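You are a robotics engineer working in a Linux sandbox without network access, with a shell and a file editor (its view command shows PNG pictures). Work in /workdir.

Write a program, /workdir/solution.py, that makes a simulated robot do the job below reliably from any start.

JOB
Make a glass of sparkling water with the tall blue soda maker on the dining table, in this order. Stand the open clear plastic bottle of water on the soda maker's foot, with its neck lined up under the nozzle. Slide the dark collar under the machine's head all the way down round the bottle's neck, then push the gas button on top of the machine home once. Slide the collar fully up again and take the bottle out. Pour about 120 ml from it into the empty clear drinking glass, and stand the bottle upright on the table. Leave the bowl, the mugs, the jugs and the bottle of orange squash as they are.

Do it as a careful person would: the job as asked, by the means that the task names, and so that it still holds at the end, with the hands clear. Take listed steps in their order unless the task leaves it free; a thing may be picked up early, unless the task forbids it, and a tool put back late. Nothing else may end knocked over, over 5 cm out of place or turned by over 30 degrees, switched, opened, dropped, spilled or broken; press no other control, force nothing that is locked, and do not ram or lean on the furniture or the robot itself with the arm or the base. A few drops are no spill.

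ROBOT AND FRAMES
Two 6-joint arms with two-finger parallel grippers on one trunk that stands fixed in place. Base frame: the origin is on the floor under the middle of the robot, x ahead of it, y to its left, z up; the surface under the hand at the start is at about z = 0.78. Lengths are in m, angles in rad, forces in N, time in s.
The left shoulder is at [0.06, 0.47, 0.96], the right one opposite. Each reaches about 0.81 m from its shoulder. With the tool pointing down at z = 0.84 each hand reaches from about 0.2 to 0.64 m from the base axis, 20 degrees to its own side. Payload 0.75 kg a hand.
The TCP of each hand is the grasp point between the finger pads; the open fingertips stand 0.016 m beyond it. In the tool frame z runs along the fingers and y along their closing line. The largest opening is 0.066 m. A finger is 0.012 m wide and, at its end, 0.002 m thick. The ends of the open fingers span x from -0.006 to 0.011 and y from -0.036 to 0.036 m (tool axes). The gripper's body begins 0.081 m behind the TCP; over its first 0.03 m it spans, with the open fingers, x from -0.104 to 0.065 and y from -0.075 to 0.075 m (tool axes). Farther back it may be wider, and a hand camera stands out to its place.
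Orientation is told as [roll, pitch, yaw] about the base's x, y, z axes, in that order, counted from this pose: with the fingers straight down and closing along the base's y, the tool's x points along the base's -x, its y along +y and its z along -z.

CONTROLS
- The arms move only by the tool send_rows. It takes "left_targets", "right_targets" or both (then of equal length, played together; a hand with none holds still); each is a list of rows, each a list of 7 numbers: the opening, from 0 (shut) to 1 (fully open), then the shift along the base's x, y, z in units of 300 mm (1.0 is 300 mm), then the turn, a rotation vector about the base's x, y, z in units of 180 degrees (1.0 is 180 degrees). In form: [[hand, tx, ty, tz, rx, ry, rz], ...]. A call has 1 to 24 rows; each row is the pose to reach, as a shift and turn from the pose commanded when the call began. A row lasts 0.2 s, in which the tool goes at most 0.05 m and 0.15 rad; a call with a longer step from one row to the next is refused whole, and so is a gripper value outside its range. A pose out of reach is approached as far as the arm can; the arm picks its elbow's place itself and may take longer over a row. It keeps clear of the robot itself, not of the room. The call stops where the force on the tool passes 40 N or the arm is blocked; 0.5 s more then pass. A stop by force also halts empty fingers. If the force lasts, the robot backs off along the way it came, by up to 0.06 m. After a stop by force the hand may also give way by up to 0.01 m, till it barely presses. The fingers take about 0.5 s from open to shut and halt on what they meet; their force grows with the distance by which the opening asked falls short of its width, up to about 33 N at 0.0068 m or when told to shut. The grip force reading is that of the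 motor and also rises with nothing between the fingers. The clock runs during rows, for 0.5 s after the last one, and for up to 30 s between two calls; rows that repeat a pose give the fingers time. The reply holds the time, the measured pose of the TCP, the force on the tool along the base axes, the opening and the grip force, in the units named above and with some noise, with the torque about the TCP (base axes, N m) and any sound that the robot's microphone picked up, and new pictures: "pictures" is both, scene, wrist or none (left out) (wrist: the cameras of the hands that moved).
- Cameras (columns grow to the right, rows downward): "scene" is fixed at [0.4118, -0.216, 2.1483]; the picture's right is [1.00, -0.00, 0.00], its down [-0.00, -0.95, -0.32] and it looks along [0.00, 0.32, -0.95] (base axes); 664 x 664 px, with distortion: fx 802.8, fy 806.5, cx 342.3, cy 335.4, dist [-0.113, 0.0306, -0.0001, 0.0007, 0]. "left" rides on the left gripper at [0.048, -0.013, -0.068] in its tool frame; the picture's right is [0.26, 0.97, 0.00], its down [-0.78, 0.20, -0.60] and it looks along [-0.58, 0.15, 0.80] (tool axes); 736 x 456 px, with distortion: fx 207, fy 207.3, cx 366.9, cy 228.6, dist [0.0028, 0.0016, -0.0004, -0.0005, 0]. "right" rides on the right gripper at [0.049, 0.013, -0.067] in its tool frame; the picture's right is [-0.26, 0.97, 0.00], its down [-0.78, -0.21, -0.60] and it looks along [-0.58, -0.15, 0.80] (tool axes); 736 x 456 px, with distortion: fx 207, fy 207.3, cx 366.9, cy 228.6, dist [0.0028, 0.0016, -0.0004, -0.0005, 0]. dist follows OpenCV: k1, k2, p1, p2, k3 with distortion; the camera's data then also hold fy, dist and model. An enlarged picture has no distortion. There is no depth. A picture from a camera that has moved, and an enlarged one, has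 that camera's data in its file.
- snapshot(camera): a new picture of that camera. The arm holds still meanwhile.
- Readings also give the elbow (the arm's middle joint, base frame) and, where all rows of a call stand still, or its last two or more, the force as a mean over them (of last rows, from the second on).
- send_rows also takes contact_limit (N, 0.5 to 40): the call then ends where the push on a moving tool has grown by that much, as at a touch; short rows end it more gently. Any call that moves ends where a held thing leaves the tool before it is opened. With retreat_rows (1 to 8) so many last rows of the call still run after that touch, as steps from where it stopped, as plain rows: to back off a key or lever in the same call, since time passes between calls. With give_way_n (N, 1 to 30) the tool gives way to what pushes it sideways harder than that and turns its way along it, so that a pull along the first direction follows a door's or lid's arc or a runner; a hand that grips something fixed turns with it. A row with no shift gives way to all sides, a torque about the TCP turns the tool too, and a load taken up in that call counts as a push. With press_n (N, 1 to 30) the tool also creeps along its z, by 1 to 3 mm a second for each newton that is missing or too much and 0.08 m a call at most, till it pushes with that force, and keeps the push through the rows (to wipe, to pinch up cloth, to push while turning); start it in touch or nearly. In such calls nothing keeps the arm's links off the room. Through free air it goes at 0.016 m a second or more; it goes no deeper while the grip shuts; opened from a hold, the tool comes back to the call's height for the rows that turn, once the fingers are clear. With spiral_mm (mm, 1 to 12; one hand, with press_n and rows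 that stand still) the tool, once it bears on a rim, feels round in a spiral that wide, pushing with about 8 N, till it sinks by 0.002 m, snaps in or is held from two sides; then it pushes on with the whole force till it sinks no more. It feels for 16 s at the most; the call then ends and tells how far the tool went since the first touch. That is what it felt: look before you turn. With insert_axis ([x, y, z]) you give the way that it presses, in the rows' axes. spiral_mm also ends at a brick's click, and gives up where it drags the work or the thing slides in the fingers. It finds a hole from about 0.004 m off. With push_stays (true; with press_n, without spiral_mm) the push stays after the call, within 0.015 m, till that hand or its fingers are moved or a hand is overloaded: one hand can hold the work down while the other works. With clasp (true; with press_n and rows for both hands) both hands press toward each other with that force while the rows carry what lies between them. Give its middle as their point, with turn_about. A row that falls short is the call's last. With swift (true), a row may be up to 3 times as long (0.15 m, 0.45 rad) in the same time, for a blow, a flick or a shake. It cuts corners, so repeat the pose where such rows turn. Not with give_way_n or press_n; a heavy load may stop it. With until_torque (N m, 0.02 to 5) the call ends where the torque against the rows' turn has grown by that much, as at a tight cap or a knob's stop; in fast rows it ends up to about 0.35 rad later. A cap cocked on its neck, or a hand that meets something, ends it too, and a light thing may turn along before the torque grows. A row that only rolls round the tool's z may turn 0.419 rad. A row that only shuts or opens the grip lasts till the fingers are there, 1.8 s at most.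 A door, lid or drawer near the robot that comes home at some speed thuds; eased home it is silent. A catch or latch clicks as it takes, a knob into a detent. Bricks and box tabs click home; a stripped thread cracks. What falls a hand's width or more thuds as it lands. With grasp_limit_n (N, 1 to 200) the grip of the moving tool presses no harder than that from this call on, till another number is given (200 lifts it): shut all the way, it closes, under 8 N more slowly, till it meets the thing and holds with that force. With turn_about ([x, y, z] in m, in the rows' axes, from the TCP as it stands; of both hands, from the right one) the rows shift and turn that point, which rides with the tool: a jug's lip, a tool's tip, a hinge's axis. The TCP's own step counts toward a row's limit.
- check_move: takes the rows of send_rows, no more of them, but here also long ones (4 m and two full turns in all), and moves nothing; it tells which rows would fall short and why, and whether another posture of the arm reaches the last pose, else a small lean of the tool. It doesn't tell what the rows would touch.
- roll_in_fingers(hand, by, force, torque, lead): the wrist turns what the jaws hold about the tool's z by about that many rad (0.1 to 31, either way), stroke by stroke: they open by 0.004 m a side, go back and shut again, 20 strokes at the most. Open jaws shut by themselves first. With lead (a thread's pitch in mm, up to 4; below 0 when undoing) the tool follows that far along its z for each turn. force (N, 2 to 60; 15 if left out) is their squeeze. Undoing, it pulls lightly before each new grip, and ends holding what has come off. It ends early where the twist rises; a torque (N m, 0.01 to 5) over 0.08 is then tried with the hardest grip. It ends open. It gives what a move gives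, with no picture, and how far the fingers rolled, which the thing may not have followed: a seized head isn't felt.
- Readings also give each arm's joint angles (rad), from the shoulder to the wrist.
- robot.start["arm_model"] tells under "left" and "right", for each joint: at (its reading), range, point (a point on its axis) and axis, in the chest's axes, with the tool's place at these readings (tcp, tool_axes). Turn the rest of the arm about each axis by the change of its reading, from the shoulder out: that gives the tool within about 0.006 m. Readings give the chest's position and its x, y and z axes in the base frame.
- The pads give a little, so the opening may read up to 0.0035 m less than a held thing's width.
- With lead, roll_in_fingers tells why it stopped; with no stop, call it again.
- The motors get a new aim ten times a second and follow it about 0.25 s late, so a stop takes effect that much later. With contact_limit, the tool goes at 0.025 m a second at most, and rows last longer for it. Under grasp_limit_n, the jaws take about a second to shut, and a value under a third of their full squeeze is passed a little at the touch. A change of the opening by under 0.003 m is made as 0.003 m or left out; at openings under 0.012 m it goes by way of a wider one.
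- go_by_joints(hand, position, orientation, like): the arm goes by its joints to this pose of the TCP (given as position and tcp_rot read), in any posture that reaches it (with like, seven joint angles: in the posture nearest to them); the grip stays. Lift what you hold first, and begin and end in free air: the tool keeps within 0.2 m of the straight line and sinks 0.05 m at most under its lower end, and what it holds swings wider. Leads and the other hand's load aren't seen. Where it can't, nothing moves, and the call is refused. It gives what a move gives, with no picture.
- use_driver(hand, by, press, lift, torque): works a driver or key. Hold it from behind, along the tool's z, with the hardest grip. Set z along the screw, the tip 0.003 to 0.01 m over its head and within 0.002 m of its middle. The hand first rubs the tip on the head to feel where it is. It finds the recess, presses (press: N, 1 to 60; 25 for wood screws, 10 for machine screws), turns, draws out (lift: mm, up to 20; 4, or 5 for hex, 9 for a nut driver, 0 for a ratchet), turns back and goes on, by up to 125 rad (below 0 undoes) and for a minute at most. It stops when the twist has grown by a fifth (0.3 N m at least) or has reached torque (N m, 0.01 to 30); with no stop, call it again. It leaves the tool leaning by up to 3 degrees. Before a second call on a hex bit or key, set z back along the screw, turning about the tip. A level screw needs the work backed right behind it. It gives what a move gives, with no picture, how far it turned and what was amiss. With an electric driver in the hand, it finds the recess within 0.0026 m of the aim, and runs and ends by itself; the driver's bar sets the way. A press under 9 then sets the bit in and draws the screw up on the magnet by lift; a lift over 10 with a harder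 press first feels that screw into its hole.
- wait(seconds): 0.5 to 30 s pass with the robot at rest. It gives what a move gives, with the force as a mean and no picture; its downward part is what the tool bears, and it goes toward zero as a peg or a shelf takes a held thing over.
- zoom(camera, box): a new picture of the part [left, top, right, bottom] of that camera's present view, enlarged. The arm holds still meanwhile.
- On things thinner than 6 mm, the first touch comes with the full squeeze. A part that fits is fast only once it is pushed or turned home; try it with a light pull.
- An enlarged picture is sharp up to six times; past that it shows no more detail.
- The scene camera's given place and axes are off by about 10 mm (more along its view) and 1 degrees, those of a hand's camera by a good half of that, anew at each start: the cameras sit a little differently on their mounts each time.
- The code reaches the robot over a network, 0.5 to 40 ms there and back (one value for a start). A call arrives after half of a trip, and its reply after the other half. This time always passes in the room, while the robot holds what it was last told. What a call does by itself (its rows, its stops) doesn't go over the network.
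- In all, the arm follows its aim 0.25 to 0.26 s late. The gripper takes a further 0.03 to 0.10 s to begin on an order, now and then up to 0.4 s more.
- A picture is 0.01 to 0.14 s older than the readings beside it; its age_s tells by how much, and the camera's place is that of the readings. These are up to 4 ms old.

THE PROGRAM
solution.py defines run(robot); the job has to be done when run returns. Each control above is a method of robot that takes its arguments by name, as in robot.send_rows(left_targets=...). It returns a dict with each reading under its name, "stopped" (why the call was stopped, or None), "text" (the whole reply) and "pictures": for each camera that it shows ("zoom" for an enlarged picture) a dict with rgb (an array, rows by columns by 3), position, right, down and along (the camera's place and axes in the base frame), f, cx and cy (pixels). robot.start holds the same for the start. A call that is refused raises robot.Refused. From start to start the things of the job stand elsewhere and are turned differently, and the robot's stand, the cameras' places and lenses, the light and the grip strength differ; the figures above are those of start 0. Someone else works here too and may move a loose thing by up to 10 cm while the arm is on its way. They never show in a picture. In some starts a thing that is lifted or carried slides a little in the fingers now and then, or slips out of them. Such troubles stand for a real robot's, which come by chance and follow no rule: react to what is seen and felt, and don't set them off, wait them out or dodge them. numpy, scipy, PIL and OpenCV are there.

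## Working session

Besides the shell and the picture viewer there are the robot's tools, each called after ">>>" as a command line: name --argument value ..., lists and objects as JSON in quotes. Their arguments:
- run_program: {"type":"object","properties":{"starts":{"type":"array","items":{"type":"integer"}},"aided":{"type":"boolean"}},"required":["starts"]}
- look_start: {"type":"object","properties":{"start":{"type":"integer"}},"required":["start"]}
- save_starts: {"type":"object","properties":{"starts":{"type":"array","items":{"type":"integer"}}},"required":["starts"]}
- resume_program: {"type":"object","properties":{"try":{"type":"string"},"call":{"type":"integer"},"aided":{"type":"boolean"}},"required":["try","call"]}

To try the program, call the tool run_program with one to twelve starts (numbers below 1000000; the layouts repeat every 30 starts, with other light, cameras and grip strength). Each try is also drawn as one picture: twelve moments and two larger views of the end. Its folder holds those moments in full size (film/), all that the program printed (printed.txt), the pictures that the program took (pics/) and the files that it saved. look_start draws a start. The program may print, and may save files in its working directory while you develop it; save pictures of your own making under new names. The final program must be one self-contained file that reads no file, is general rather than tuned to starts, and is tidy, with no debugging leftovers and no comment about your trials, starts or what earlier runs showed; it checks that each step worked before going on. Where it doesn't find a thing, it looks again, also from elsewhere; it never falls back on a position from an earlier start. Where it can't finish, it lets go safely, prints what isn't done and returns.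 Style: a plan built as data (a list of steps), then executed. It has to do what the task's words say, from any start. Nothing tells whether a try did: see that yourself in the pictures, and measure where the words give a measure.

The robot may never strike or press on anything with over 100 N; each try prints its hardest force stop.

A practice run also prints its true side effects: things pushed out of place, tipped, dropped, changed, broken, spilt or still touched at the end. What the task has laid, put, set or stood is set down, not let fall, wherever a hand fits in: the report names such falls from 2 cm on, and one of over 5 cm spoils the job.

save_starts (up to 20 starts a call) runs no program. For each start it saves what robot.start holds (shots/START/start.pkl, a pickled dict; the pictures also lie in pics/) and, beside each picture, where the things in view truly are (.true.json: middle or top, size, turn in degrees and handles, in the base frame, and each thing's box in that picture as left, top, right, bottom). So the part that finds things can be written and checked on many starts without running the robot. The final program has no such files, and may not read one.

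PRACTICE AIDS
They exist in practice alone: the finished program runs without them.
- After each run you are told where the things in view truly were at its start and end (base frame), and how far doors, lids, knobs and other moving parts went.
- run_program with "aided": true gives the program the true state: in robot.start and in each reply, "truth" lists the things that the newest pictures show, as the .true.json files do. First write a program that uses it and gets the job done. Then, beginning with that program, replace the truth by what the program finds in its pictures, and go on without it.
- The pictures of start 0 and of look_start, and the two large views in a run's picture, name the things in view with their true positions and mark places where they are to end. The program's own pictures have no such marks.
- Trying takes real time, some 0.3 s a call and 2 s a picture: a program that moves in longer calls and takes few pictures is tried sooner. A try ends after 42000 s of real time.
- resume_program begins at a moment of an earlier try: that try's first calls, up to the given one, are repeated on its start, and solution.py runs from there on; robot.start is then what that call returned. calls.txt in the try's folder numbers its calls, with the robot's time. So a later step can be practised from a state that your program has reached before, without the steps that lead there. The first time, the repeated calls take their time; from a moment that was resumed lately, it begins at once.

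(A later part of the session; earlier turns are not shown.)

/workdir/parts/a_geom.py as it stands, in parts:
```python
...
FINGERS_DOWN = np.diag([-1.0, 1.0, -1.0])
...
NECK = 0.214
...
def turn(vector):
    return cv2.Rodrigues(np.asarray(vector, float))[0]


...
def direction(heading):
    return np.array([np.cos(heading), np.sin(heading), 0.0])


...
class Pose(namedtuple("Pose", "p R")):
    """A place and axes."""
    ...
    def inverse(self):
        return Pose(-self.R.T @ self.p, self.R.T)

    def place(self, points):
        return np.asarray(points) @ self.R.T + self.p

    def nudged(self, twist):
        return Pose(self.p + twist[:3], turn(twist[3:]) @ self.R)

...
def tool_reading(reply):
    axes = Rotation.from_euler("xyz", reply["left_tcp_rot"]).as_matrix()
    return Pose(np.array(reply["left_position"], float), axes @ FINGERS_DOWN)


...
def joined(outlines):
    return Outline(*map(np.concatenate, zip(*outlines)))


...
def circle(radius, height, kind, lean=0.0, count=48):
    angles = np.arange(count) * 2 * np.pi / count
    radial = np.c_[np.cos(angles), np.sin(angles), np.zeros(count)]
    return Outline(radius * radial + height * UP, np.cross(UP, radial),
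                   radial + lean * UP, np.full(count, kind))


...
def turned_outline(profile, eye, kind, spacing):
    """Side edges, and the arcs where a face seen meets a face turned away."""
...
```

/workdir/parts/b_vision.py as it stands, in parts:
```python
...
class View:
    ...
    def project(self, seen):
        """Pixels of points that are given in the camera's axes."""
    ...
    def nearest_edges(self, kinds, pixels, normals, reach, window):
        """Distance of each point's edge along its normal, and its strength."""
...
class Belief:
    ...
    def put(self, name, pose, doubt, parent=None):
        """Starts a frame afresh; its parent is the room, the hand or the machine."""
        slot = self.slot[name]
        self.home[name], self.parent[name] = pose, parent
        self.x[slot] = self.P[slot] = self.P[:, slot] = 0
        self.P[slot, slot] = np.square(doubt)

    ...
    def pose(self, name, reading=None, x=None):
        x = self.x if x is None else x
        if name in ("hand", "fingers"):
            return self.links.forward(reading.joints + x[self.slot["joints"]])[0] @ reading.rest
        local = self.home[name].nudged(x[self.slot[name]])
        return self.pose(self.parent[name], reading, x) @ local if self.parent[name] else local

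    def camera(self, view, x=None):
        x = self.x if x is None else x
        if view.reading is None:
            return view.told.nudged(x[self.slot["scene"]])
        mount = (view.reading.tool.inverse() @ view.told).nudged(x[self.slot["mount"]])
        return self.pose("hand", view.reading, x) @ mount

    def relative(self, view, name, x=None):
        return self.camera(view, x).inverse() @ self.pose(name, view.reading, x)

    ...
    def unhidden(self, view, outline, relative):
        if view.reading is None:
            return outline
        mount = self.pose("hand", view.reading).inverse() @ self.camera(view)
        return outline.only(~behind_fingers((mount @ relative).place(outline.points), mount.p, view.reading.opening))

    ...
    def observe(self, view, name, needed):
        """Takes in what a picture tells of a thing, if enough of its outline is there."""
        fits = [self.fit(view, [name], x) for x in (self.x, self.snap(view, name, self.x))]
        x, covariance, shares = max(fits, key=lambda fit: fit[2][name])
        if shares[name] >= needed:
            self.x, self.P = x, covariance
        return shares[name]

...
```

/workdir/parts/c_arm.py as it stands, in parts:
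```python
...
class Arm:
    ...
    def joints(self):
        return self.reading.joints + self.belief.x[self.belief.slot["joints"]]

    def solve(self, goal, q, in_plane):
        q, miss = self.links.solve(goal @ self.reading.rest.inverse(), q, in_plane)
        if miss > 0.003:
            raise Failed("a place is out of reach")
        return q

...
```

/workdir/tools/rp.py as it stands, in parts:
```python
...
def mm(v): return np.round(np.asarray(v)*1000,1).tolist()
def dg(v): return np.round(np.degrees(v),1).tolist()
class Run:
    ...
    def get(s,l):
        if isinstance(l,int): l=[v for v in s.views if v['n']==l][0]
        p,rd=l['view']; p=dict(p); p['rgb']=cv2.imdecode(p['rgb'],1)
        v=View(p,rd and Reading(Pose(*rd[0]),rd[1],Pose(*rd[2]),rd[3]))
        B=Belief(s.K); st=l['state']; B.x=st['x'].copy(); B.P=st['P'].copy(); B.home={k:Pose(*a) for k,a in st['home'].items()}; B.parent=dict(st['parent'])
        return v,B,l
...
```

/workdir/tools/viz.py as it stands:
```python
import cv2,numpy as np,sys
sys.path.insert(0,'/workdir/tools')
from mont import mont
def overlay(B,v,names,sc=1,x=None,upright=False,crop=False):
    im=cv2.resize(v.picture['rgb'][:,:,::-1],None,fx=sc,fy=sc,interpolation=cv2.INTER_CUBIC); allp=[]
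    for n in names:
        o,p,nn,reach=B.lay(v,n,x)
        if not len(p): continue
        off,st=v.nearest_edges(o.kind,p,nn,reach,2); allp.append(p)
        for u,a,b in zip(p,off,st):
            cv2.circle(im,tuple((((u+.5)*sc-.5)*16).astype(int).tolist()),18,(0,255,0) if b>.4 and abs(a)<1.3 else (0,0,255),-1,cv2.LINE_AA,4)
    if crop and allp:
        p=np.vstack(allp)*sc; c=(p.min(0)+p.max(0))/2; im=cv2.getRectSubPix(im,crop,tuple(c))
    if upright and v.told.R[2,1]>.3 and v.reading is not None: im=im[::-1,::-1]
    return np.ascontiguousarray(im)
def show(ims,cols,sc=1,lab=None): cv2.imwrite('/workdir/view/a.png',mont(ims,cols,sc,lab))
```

View /workdir/view/a.png

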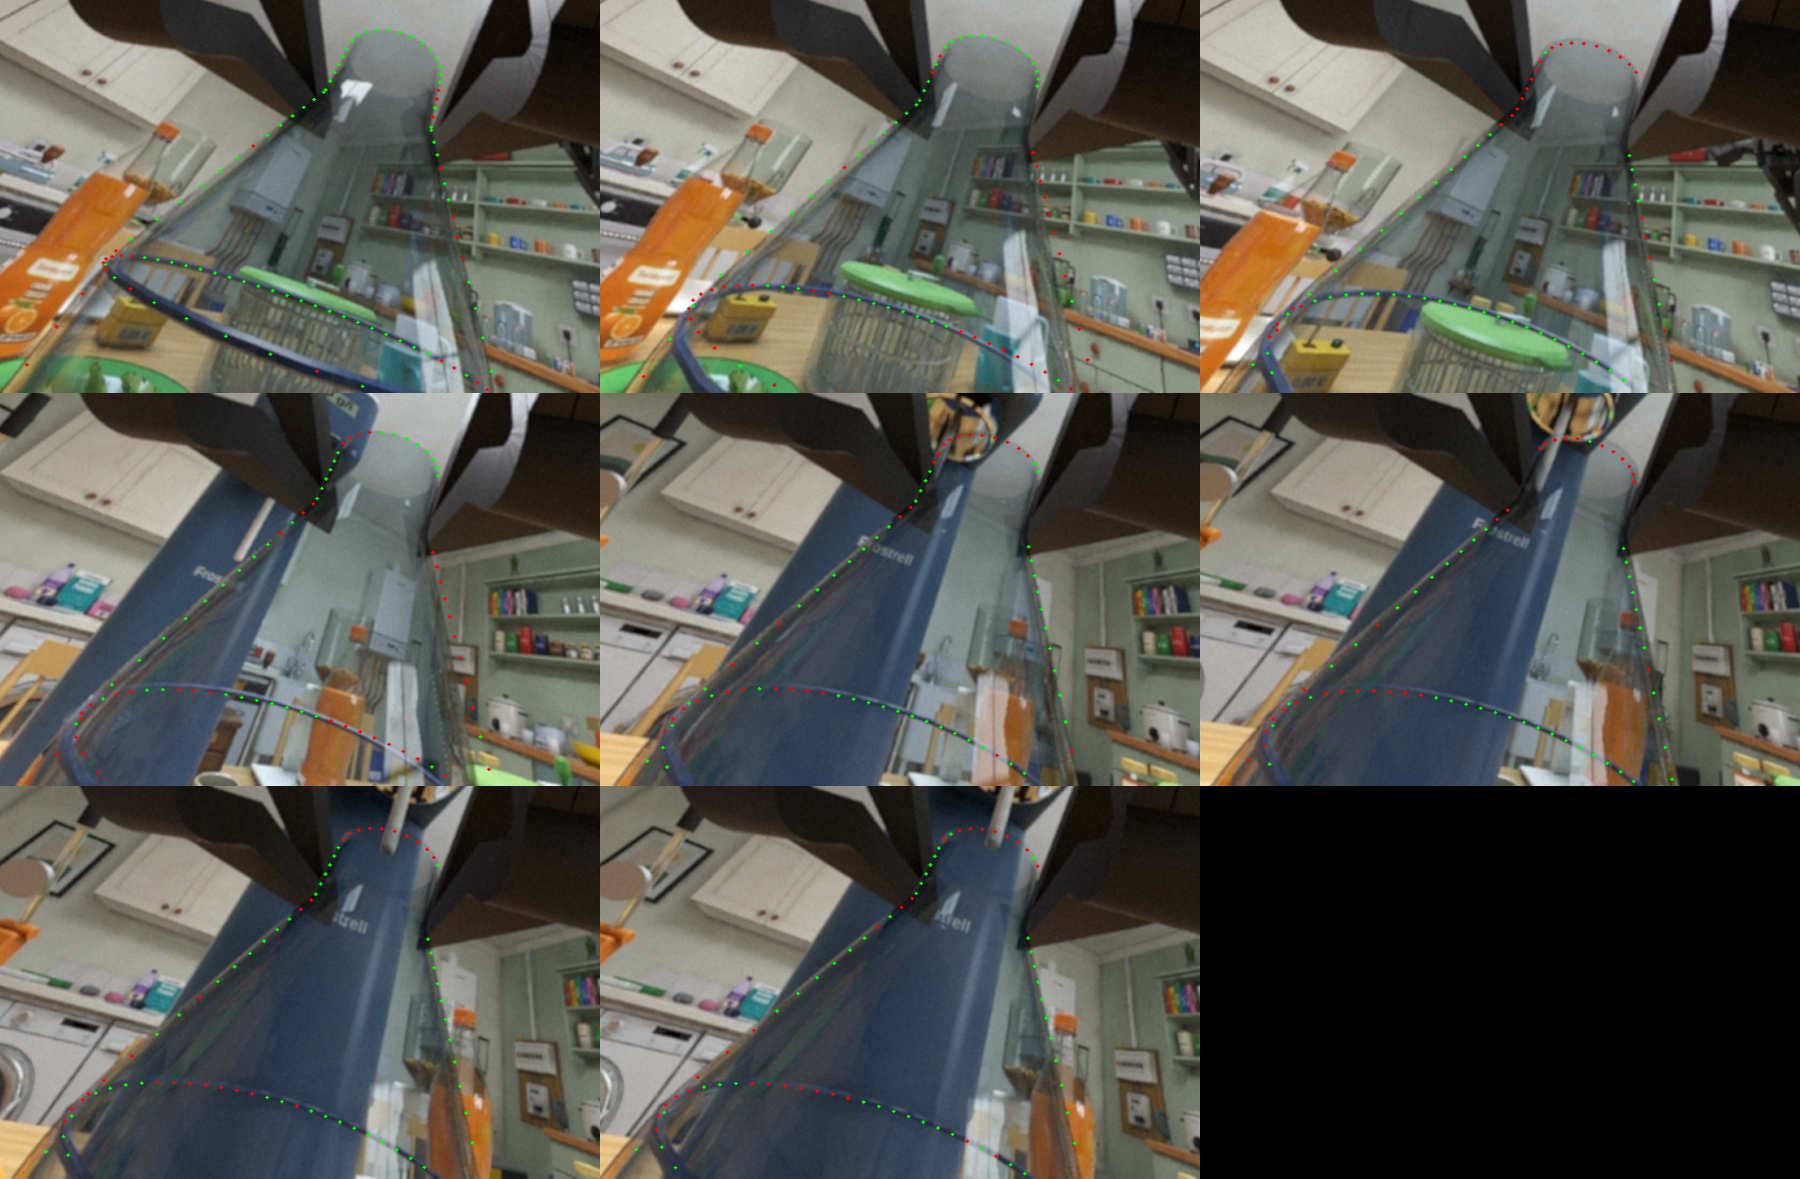

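```bash
cd /workdir; cat > tools/bundle.py <<'E'
from rp import *
def bundle(items,shape,g,sd,windows=(6,5,4,4,3,3,2,2,2),verbose=True):
    "items: [view, relative pose, prior sd(6) in the thing's frame]; shape(g,eye)->Outline with a fixed count"
    keys=list(sd); X=[np.zeros(6) for _ in items]; g0=dict(g)
    rel=lambda it,x: it[1]@Pose(x[:3],turn(x[3:]))
    for w in windows:
        A=np.diag([1/sd[k]**2 for k in keys]); b=np.array([(g0[k]-g[k])/sd[k]**2 for k in keys]); keepv=[]; tot=[]
        for it,x in zip(items,X):
            v=it[0]; r=rel(it,x); eye=r.inverse().p; o=shape(g,eye)
            idx=np.arange(len(o.kind)); o2=o._replace(along=o.along*(1+idx[:,None]*1e-6))
            if len(it)>3: o2=it[3].unhidden(v,o2,r)
            oo,p,n,reach=v.lay(o2,r); idx=np.round((np.linalg.norm(oo.along,axis=1)-1)*1e6).astype(int)
            off,st=v.nearest_edges(oo.kind,p,n,reach,w); W=st*(st>.25)/(1+(off/(.3*w))**2)
            f=lambda gg,xx: ((v.project(rel(it,xx).place(shape(gg,eye).points[idx]))-p)*n).sum(1)
            Jx=np.array([f(g,x+e*1e-6)/1e-6 for e in np.eye(6)]).T
            Jg=np.array([(f({**g,k:g[k]+1e-8},x) if len(shape({**g,k:g[k]+1e-8},eye).kind)==len(o.kind) else 0*off)/1e-8 for k in keys]).T
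            Pm=np.diag(1/np.square(it[2])); H=np.linalg.inv(Jx.T@(Jx*W[:,None])+Pm); Hg=Jx.T@(Jg*W[:,None]); bx=Jx.T@(W*off)-Pm@x
            A+=Jg.T@(Jg*W[:,None])-Hg.T@H@Hg; b+=Jg.T@(W*off)-Hg.T@H@bx; keepv.append((H,Hg,bx)); tot+=list(off[st>.4])
        dgv=np.linalg.solve(A,b); g=dict(g)
        for k,a in zip(keys,dgv): g[k]+=a
        X=[x+H@(bx-Hg@dgv) for x,(H,Hg,bx) in zip(X,keepv)]
        if verbose: print(w,len(tot),np.median(np.abs(tot)).round(2),{k:round(float(g[k])*1000,2) for k in keys})
    return g,[rel(it,x) for it,x in zip(items,X)],X
def draw(v,o,r,sc=1.3):
    class D:
        def lay(s,v,n,x): return v.lay(o,r)
    return overlay(D(),v,['x'],sc,upright=True)
E
cat > tools/t_prof.py <<'E'
from bundle import *
R=Run('008'); items=[]
for n in (7,9,18,20,22,24,33,39,43,50,54,56):
    v,B,l=R.get(n); B.observe(v,'machine',.3); held=20<n<50
    if held: B.put('bottle',Pose(np.zeros(3),turn([0,-np.pi/2,0])),[.003,.002,.003,1e-3,.04,.04],'hand')
    B.observe(v,'bottle',.2); items.append([v,B.relative(v,'bottle'),[.003,.003,.003,.04,.04,1e-4] if held else [.002,.002,.001,.01,.01,1e-4],B])
def shape(g,eye):
    prof=((g['rb'],-NECK),(g['rb'],g['zs']-NECK),(g['rc'],g['zn']-NECK),(g['rn'],g['zt']-NECK))
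    return joined([turned_outline(prof,eye,'clear',.002),circle(g['rr'],g['zr']-NECK,'ring',count=90)])
g=dict(rb=.039,zs=.152,rc=.019,zn=.204,rn=.019,zt=.228,rr=.0395,zr=.1505)
g,rels,X=bundle(items,shape,g,dict(rb=.0003,zs=.005,rc=.002,zn=.005,rn=.002,zt=.0003,rr=.001,zr=.005),(8,8,6,6,5,5,4,4,3,3,2,2))
for it,r,x in zip(items,rels,X): 
    h=(it[3].pose('hand',it[0].reading).inverse()@it[3].camera(it[0]))@r; print(mm(x[:3]),dg(x[3:]),'in hand',mm(h.p),dg(h.R[:,2]))
show([draw(items[i][0],shape(g,rels[i].inverse().p),rels[i])[200:,100:700] for i in (1,2,4,5,7,10)],3)
E
python3 tools/t_prof.py
```

```text
8 2007 0.95 {'rb': 38.84, 'zs': 151.44, 'rc': 18.92, 'zn': 204.0, 'rn': 18.41, 'zt': 228.62, 'rr': 39.08, 'zr': 150.65}
8 2026 0.82 {'rb': 38.66, 'zs': 150.73, 'rc': 18.97, 'zn': 203.0, 'rn': 18.11, 'zt': 228.31, 'rr': 38.77, 'zr': 150.18}
6 1951 0.74 {'rb': 38.61, 'zs': 150.63, 'rc': 18.98, 'zn': 202.88, 'rn': 18.04, 'zt': 228.39, 'rr': 38.66, 'zr': 150.12}
6 1949 0.73 {'rb': 38.62, 'zs': 150.49, 'rc': 18.96, 'zn': 202.85, 'rn': 17.98, 'zt': 228.44, 'rr': 38.59, 'zr': 150.07}
5 1909 0.67 {'rb': 38.63, 'zs': 150.48, 'rc': 18.93, 'zn': 202.9, 'rn': 17.95, 'zt': 228.46, 'rr': 38.56, 'zr': 150.03}
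5 1938 0.64 {'rb': 38.64, 'zs': 150.38, 'rc': 18.9, 'zn': 202.95, 'rn': 17.92, 'zt': 228.48, 'rr': 38.51, 'zr': 150.01}
4 1911 0.6 {'rb': 38.66, 'zs': 150.34, 'rc': 18.87, 'zn': 203.11, 'rn': 17.92, 'zt': 228.49, 'rr': 38.51, 'zr': 149.99}
4 1919 0.59 {'rb': 38.67, 'zs': 150.31, 'rc': 18.84, 'zn': 203.21, 'rn': 17.92, 'zt': 228.5, 'rr': 38.5, 'zr': 149.96}
3 1845 0.55 {'rb': 38.67, 'zs': 150.32, 'rc': 18.82, 'zn': 203.3, 'rn': 17.94, 'zt': 228.5, 'rr': 38.5, 'zr': 149.95}
3 1849 0.54 {'rb': 38.67, 'zs': 150.33, 'rc': 18.8, 'zn': 203.41, 'rn': 17.95, 'zt': 228.5, 'rr': 38.5, 'zr': 149.93}
2 1733 0.49 {'rb': 38.68, 'zs': 150.41, 'rc': 18.78, 'zn': 203.55, 'rn': 17.99, 'zt': 228.49, 'rr': 38.5, 'zr': 149.94}
2 1725 0.47 {'rb': 38.69, 'zs': 150.46, 'rc': 18.76, 'zn': 203.66, 'rn': 18.02, 'zt': 228.48, 'rr': 38.51, 'zr': 149.94}
[1.1, -0.2, 2.8] [1.3, 1.5, -0.0] in hand [1.6, -3.0, 163.5] [-57.2, 1.6, 2.0]
[-0.4, -0.2, -0.2] [1.5, 0.7, -0.0] in hand [-7.8, 1.9, 74.1] [-57.3, 0.3, 1.3]
[-0.4, 0.4, 0.5] [0.2, -0.1, -0.0] in hand [-4.0, 0.6, -1.3] [-57.3, -0.8, 0.5]
[-0.6, 0.3, 0.5] [0.2, -0.3, -0.0] in hand [-4.1, -0.3, -1.3] [-57.3, -1.1, 0.5]
[-1.5, -0.3, -0.8] [1.3, -1.7, -0.0] in hand [1.0, 0.0, -2.7] [-57.2, -0.5, -3.0]
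[-1.5, 0.1, 0.7] [-0.1, -0.4, -0.0] in hand [3.2, -0.5, -3.3] [-57.2, -1.3, -3.8]
[-1.2, 0.0, 0.7] [-0.2, -0.3, 0.0] in hand [3.2, 0.0, -3.3] [-57.2, -0.5, -3.3]
[-3.0, -1.3, 0.9] [0.1, -0.5, 0.0] in hand [3.0, -0.2, -3.5] [-57.2, -0.4, -3.0]
[-1.4, -0.1, 0.6] [-0.1, -0.5, -0.0] in hand [3.3, -0.2, -2.9] [-57.2, -0.5, -2.7]
[-0.8, 0.6, 0.5] [-0.5, 0.1, 0.0] in hand [4.4, 9.7, -0.4] [-57.2, 2.6, -0.2]
[-0.0, 0.3, 0.6] [-0.5, -0.3, -0.0] in hand [0.2, 8.2, 62.8] [-57.3, 0.7, -0.3]
[-1.2, 1.4, 0.3] [-0.6, 0.0, -0.0] in hand [3.1, 6.4, 165.6] [-57.3, 0.6, -0.2]
```

View /workdir/view/a.png

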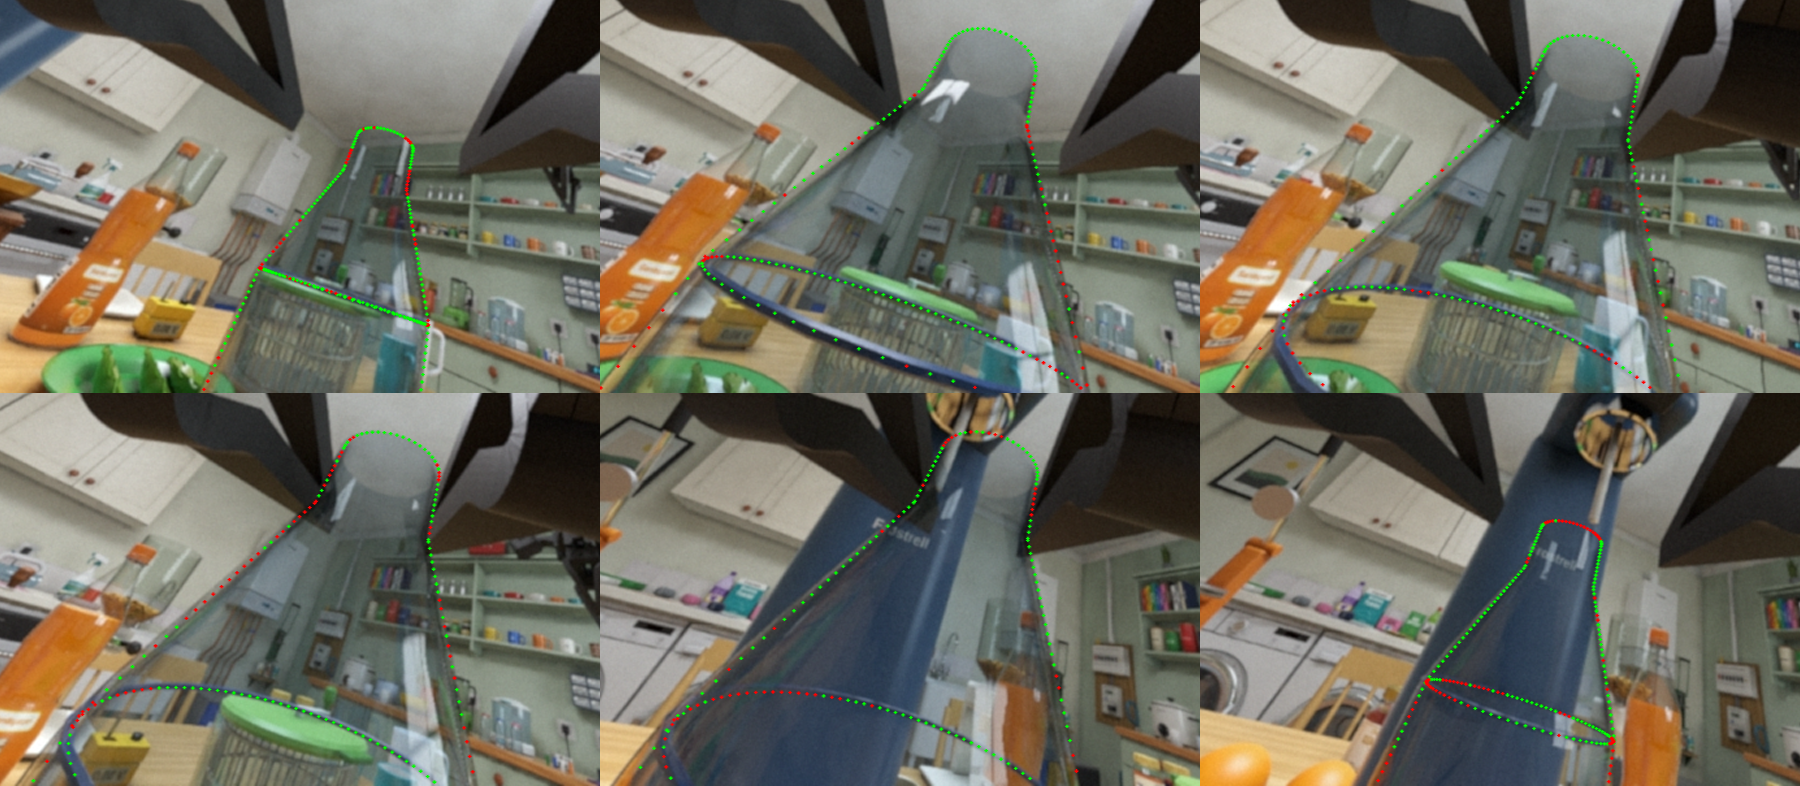

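```bash
cd /workdir; cat >> tools/t_prof.py <<'E'
a=draw(items[5][0],shape(g,rels[5].inverse().p),rels[5],3.5)[550:,350:1650]
b=cv2.resize(items[5][0].picture['rgb'][::-1,::-1,::-1],None,fx=3.5,fy=3.5,interpolation=cv2.INTER_CUBIC)[550:,350:1650]
show([a,b],2,.75)
E
python3 tools/t_prof.py >/dev/null
```

```text
(no output)
```

View /workdir/view/a.png

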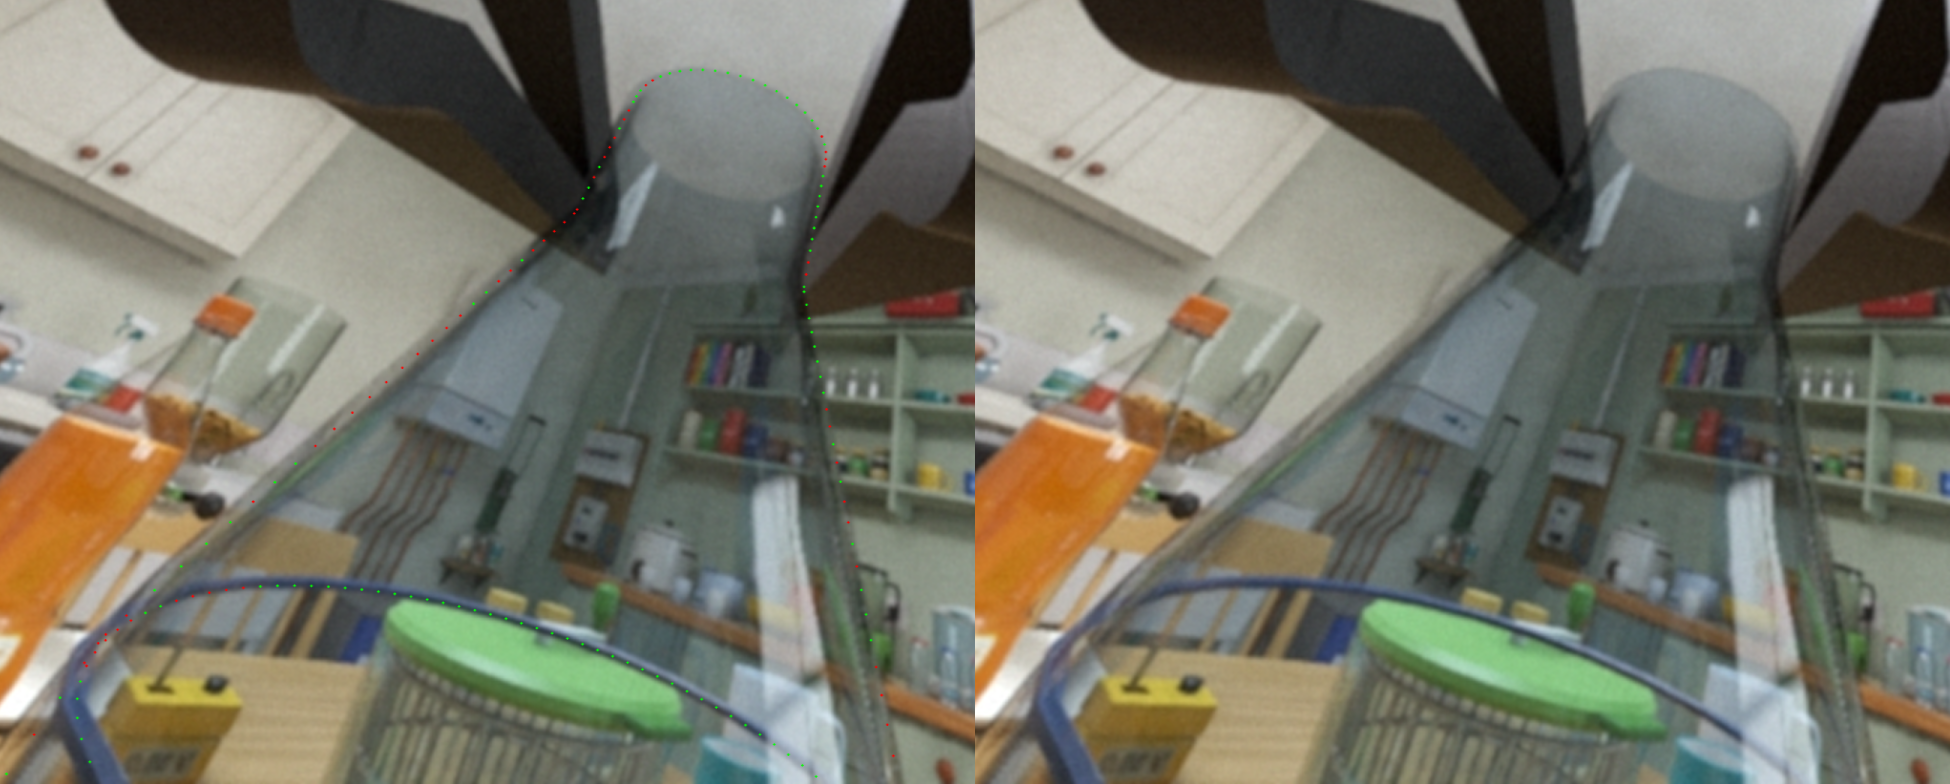

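```bash
cd /workdir; cat > tools/fric.py <<'E'
from rp import *
def moves(R):
    K=R.K; q=K.joints(R.start); t=tool_reading(R.start); aim=Pose(np.round(t.p,2),FINGERS_DOWN); qa=K.solve(aim,q)[0]; out=[]
    for l in R.log:
        if l['k']!='send_rows': continue
        rows=np.array(l['kw']['left_targets']); w=rows[-1]; prev=aim; aim=aim.nudged(np.r_[w[1:4]*.3,w[4:]*np.pi]); q1=K.joints(l['r'])
        qa0=qa; qa=K.solve(aim,q1)[0]
        out.append(dict(n=l['n'],q=q1,dq=q1-q,da=qa-qa0,lag=qa-q1,held=.03<l['r']['left_opening']<.042 and l['r']['left_grasp_force']>15,F=l['r']['left_ft_force'])); q=q1
    return out
def levers(K,q):
    "horizontal reach of elbow, wrist, tcp from the shoulder"
    link=Pose(np.zeros(3),np.eye(3)); P=[]
    for point,axis,angle in zip(K.points,K.axes,q-K.rest):
        P.append(link.place(point)); s=turn(axis*angle); link=link@Pose(point-s@point,s)
    d=direction(-q[0]); return [(p-K.shoulder)@d for p in (P[2],P[4],(link@K.tool).p)]
if __name__=='__main__':
    R=Run(sys.argv[1]); M=moves(R)
    for j in (0,1,2,4):
        print('joint',j)
        for m in M:
            if abs(m['dq'][j])>.012 and not 75<m['n']<85: 
                e,w,t=levers(R.K,m['q']); print('  ',m['n'],'H' if m['held'] else ' ','dq %6.1f lag %5.2f'%(np.degrees(m['dq'][j]),np.degrees(m['lag'][j])),'e %.2f w %.2f t %.2f'%(e,w,t))
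E
python3 tools/fric.py 008 > /tmp/f.txt; csplit -s -f /tmp/fj /tmp/f.txt '/joint/' '{*}'; paste /tmp/fj01 /tmp/fj02 /tmp/fj03 /tmp/fj04 | expand -t 56 | cut -c1-225
```

```text
joint 0                                                 joint 1                                                 joint 2                                                 joint 4
   1   dq   25.1 lag  0.49 e -0.11 w 0.16 t 0.36           1   dq  -12.6 lag -1.16 e -0.11 w 0.16 t 0.36           1   dq   56.5 lag -0.20 e -0.11 w 0.16 t 0.36           1   dq -133.6 lag -0.04 e -0.11 w 0.16 t 0.36
   3   dq   34.4 lag  0.62 e -0.14 w 0.14 t 0.34           3   dq   -6.2 lag -0.71 e -0.14 w 0.14 t 0.34           3   dq    2.8 lag  0.10 e -0.14 w 0.14 t 0.34           3   dq    2.3 lag  0.11 e -0.14 w 0.14 t 0.34
   25 H dq  -21.0 lag -0.01 e 0.08 w 0.30 t 0.50           5   dq   39.2 lag -0.29 e 0.07 w 0.20 t 0.40            5   dq    1.3 lag -0.70 e 0.07 w 0.20 t 0.40            5   dq  -39.1 lag -0.01 e 0.07 w 0.20 t 0.40
   29 H dq   -1.5 lag  0.11 e 0.09 w 0.30 t 0.50           8   dq   13.1 lag -0.13 e 0.13 w 0.30 t 0.50            6   dq   -1.0 lag -0.60 e 0.07 w 0.21 t 0.41            8   dq    5.9 lag -0.01 e 0.13 w 0.30 t 0.50
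   30 H dq   -1.6 lag  0.07 e 0.11 w 0.32 t 0.52           10   dq    2.6 lag -0.06 e 0.15 w 0.32 t 0.52           8   dq  -18.9 lag -0.69 e 0.13 w 0.30 t 0.50            10   dq    2.6 lag  0.13 e 0.15 w 0.32 t 0.52
   31 H dq   -1.2 lag -0.12 e 0.12 w 0.34 t 0.54           11   dq    2.9 lag -0.24 e 0.16 w 0.35 t 0.55           10   dq   -5.3 lag -0.81 e 0.15 w 0.32 t 0.52           11   dq    2.8 lag  0.17 e 0.16 w 0.35 t 0.55
   32 H dq   -1.6 lag -0.02 e 0.13 w 0.35 t 0.55           12   dq    2.6 lag -0.08 e 0.17 w 0.37 t 0.57           11   dq   -5.8 lag -0.80 e 0.16 w 0.35 t 0.55           12   dq    3.0 lag  0.03 e 0.17 w 0.37 t 0.57
   34 H dq   -1.1 lag  0.07 e 0.15 w 0.36 t 0.56           21 H dq   -4.9 lag -3.30 e 0.15 w 0.37 t 0.57           12   dq   -5.6 lag -0.96 e 0.17 w 0.37 t 0.57           21 H dq    8.8 lag  0.28 e 0.15 w 0.37 t 0.57
   41 H dq   -1.2 lag -0.05 e 0.16 w 0.39 t 0.59           23 H dq   -2.6 lag -3.02 e 0.14 w 0.37 t 0.57           23 H dq   -1.1 lag -1.19 e 0.14 w 0.37 t 0.57           25 H dq   -4.4 lag -0.64 e 0.08 w 0.30 t 0.50
   42 H dq   -0.8 lag -0.14 e 0.17 w 0.40 t 0.60           25 H dq  -12.0 lag -2.69 e 0.08 w 0.30 t 0.50           25 H dq   16.1 lag -0.16 e 0.08 w 0.30 t 0.50           26 H dq   -0.8 lag -0.14 e 0.08 w 0.29 t 0.49
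   57   dq    1.7 lag  0.31 e -0.02 w 0.24 t 0.44          29 H dq    1.2 lag -0.44 e 0.09 w 0.30 t 0.50           26 H dq    1.2 lag -0.24 e 0.08 w 0.29 t 0.49           40 H dq    1.0 lag  0.28 e 0.15 w 0.37 t 0.57
   85   dq   -1.3 lag  0.16 e 0.08 w 0.26 t 0.46           30 H dq    4.7 lag -0.70 e 0.11 w 0.32 t 0.52           29 H dq   -1.7 lag -1.56 e 0.09 w 0.30 t 0.50           41 H dq    1.7 lag -0.00 e 0.16 w 0.39 t 0.59
   90   dq   -4.0 lag  0.05 e 0.02 w 0.30 t 0.48           31 H dq    2.5 lag -0.61 e 0.12 w 0.34 t 0.54           30 H dq   -4.5 lag -1.11 e 0.11 w 0.32 t 0.52           42 H dq    1.3 lag -0.28 e 0.17 w 0.40 t 0.60
   93   dq    1.2 lag  0.00 e 0.17 w 0.43 t 0.61           32 H dq    2.8 lag -0.53 e 0.13 w 0.35 t 0.55           31 H dq   -2.6 lag -1.30 e 0.12 w 0.34 t 0.54           45 H dq   -0.8 lag -0.85 e 0.17 w 0.40 t 0.60
   114   dq    2.4 lag  1.29 e -0.02 w 0.28 t 0.47         34 H dq    2.7 lag -0.74 e 0.15 w 0.36 t 0.56           32 H dq   -3.4 lag -1.36 e 0.13 w 0.35 t 0.55           46 H dq   -1.3 lag -0.05 e 0.17 w 0.40 t 0.60
                                                           41 H dq    2.8 lag -0.76 e 0.16 w 0.39 t 0.59           34 H dq   -2.6 lag -1.14 e 0.15 w 0.36 t 0.56           51   dq   -2.3 lag -0.23 e 0.17 w 0.38 t 0.58
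                                                           42 H dq    1.5 lag -0.67 e 0.17 w 0.40 t 0.60           40 H dq   -1.7 lag -1.25 e 0.15 w 0.37 t 0.57           52   dq   -2.5 lag -0.31 e 0.15 w 0.36 t 0.56
                                                           51   dq   -1.0 lag -2.32 e 0.17 w 0.38 t 0.58           41 H dq   -3.9 lag -1.17 e 0.16 w 0.39 t 0.59           53   dq   -2.5 lag -0.04 e 0.14 w 0.34 t 0.54
                                                           52   dq   -4.6 lag -2.09 e 0.15 w 0.36 t 0.56           42 H dq   -2.8 lag -1.27 e 0.17 w 0.40 t 0.60           55   dq   -7.4 lag -0.10 e 0.07 w 0.24 t 0.44
                                                           53   dq   -2.2 lag -2.29 e 0.14 w 0.34 t 0.54           51   dq    4.9 lag  0.03 e 0.17 w 0.38 t 0.58           57   dq   27.0 lag -0.21 e -0.02 w 0.24 t 0.44
                                                           55   dq  -14.3 lag -1.70 e 0.07 w 0.24 t 0.44           52   dq    5.2 lag  0.09 e 0.15 w 0.36 t 0.56           60   dq   -0.8 lag -0.39 e -0.02 w 0.24 t 0.44
                                                           57   dq  -16.2 lag -1.20 e -0.02 w 0.24 t 0.44          53   dq    4.7 lag  0.24 e 0.14 w 0.34 t 0.54           85   dq   -3.3 lag -0.63 e 0.08 w 0.26 t 0.46
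                                                           64   dq   11.2 lag -0.09 e 0.04 w 0.30 t 0.50           55   dq   21.5 lag  0.08 e 0.07 w 0.24 t 0.44           87   dq   32.8 lag  0.49 e -0.08 w 0.21 t 0.41
                                                           71   dq    1.1 lag  0.18 e 0.05 w 0.31 t 0.51           57   dq   -9.8 lag -0.97 e -0.02 w 0.24 t 0.44          90   dq   62.1 lag  0.97 e 0.02 w 0.30 t 0.48
                                                           72   dq    3.5 lag  0.08 e 0.07 w 0.33 t 0.53           59   dq   -1.0 lag -0.82 e -0.02 w 0.24 t 0.44          91   dq    1.0 lag  0.65 e 0.02 w 0.31 t 0.48
                                                           73   dq    2.2 lag -0.03 e 0.08 w 0.35 t 0.55           64   dq  -10.6 lag -1.17 e 0.04 w 0.30 t 0.50           93   dq    9.6 lag  0.47 e 0.17 w 0.43 t 0.61
                                                           85   dq  -10.6 lag -1.75 e 0.08 w 0.26 t 0.46           65   dq   -0.7 lag -1.01 e 0.04 w 0.31 t 0.51           96   dq   -3.2 lag -0.08 e 0.17 w 0.44 t 0.61
                                                           87   dq  -30.4 lag -1.17 e -0.08 w 0.21 t 0.41          71   dq   -1.6 lag -1.07 e 0.05 w 0.31 t 0.51           98   dq   -2.7 lag -0.34 e 0.15 w 0.43 t 0.60
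                                                           90   dq   18.4 lag  0.07 e 0.02 w 0.30 t 0.48           72   dq   -3.8 lag -1.06 e 0.07 w 0.33 t 0.53           100   dq   -2.5 lag -0.11 e 0.15 w 0.42 t 0.60
                                                           91   dq    1.5 lag -0.10 e 0.02 w 0.31 t 0.48           73   dq   -2.8 lag -1.00 e 0.08 w 0.35 t 0.55           102   dq   -1.2 lag  0.40 e 0.14 w 0.42 t 0.60
                                                           93   dq   28.9 lag  0.04 e 0.17 w 0.43 t 0.61           85   dq   19.5 lag  0.28 e 0.08 w 0.26 t 0.46           109   dq   15.3 lag  1.42 e 0.18 w 0.43 t 0.60
                                                           94   dq    0.7 lag -0.56 e 0.17 w 0.43 t 0.61           87   dq   -7.8 lag -1.27 e -0.08 w 0.21 t 0.41          111   dq  -13.7 lag -0.47 e 0.03 w 0.31 t 0.48
                                                           96   dq   -1.5 lag -2.07 e 0.17 w 0.44 t 0.61           90   dq  -54.2 lag -1.72 e 0.02 w 0.30 t 0.48           114   dq  -47.7 lag -31.12 e -0.02 w 0.28 t 0.47
                                                           98   dq   -2.8 lag -2.19 e 0.15 w 0.43 t 0.60           91   dq   -1.1 lag -1.18 e 0.02 w 0.31 t 0.48        
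                                                           100   dq   -1.5 lag -1.73 e 0.15 w 0.42 t 0.60          93   dq  -38.4 lag -1.42 e 0.17 w 0.43 t 0.61        
                                                           109   dq    8.7 lag  0.68 e 0.18 w 0.43 t 0.60          94   dq   -1.4 lag -0.35 e 0.17 w 0.43 t 0.61        
                                                           111   dq  -30.9 lag -1.96 e 0.03 w 0.31 t 0.48          96   dq    6.2 lag -0.14 e 0.17 w 0.44 t 0.61        
                                                           114   dq   -8.7 lag -7.01 e -0.02 w 0.28 t 0.47         98   dq    4.5 lag  0.00 e 0.15 w 0.43 t 0.60        
                                                                                                                   100   dq    3.2 lag -0.23 e 0.15 w 0.42 t 0.60       
                                                                                                                   102   dq    1.5 lag -0.54 e 0.14 w 0.42 t 0.60       
                                                                                                                   109   dq  -22.5 lag -2.69 e 0.18 w 0.43 t 0.60       
                                                                                                                   111   dq   45.1 lag  0.47 e 0.03 w 0.31 t 0.48       
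                                                                                                                   114   dq   38.9 lag 24.98 e -0.02 w 0.28 t 0.47      
```

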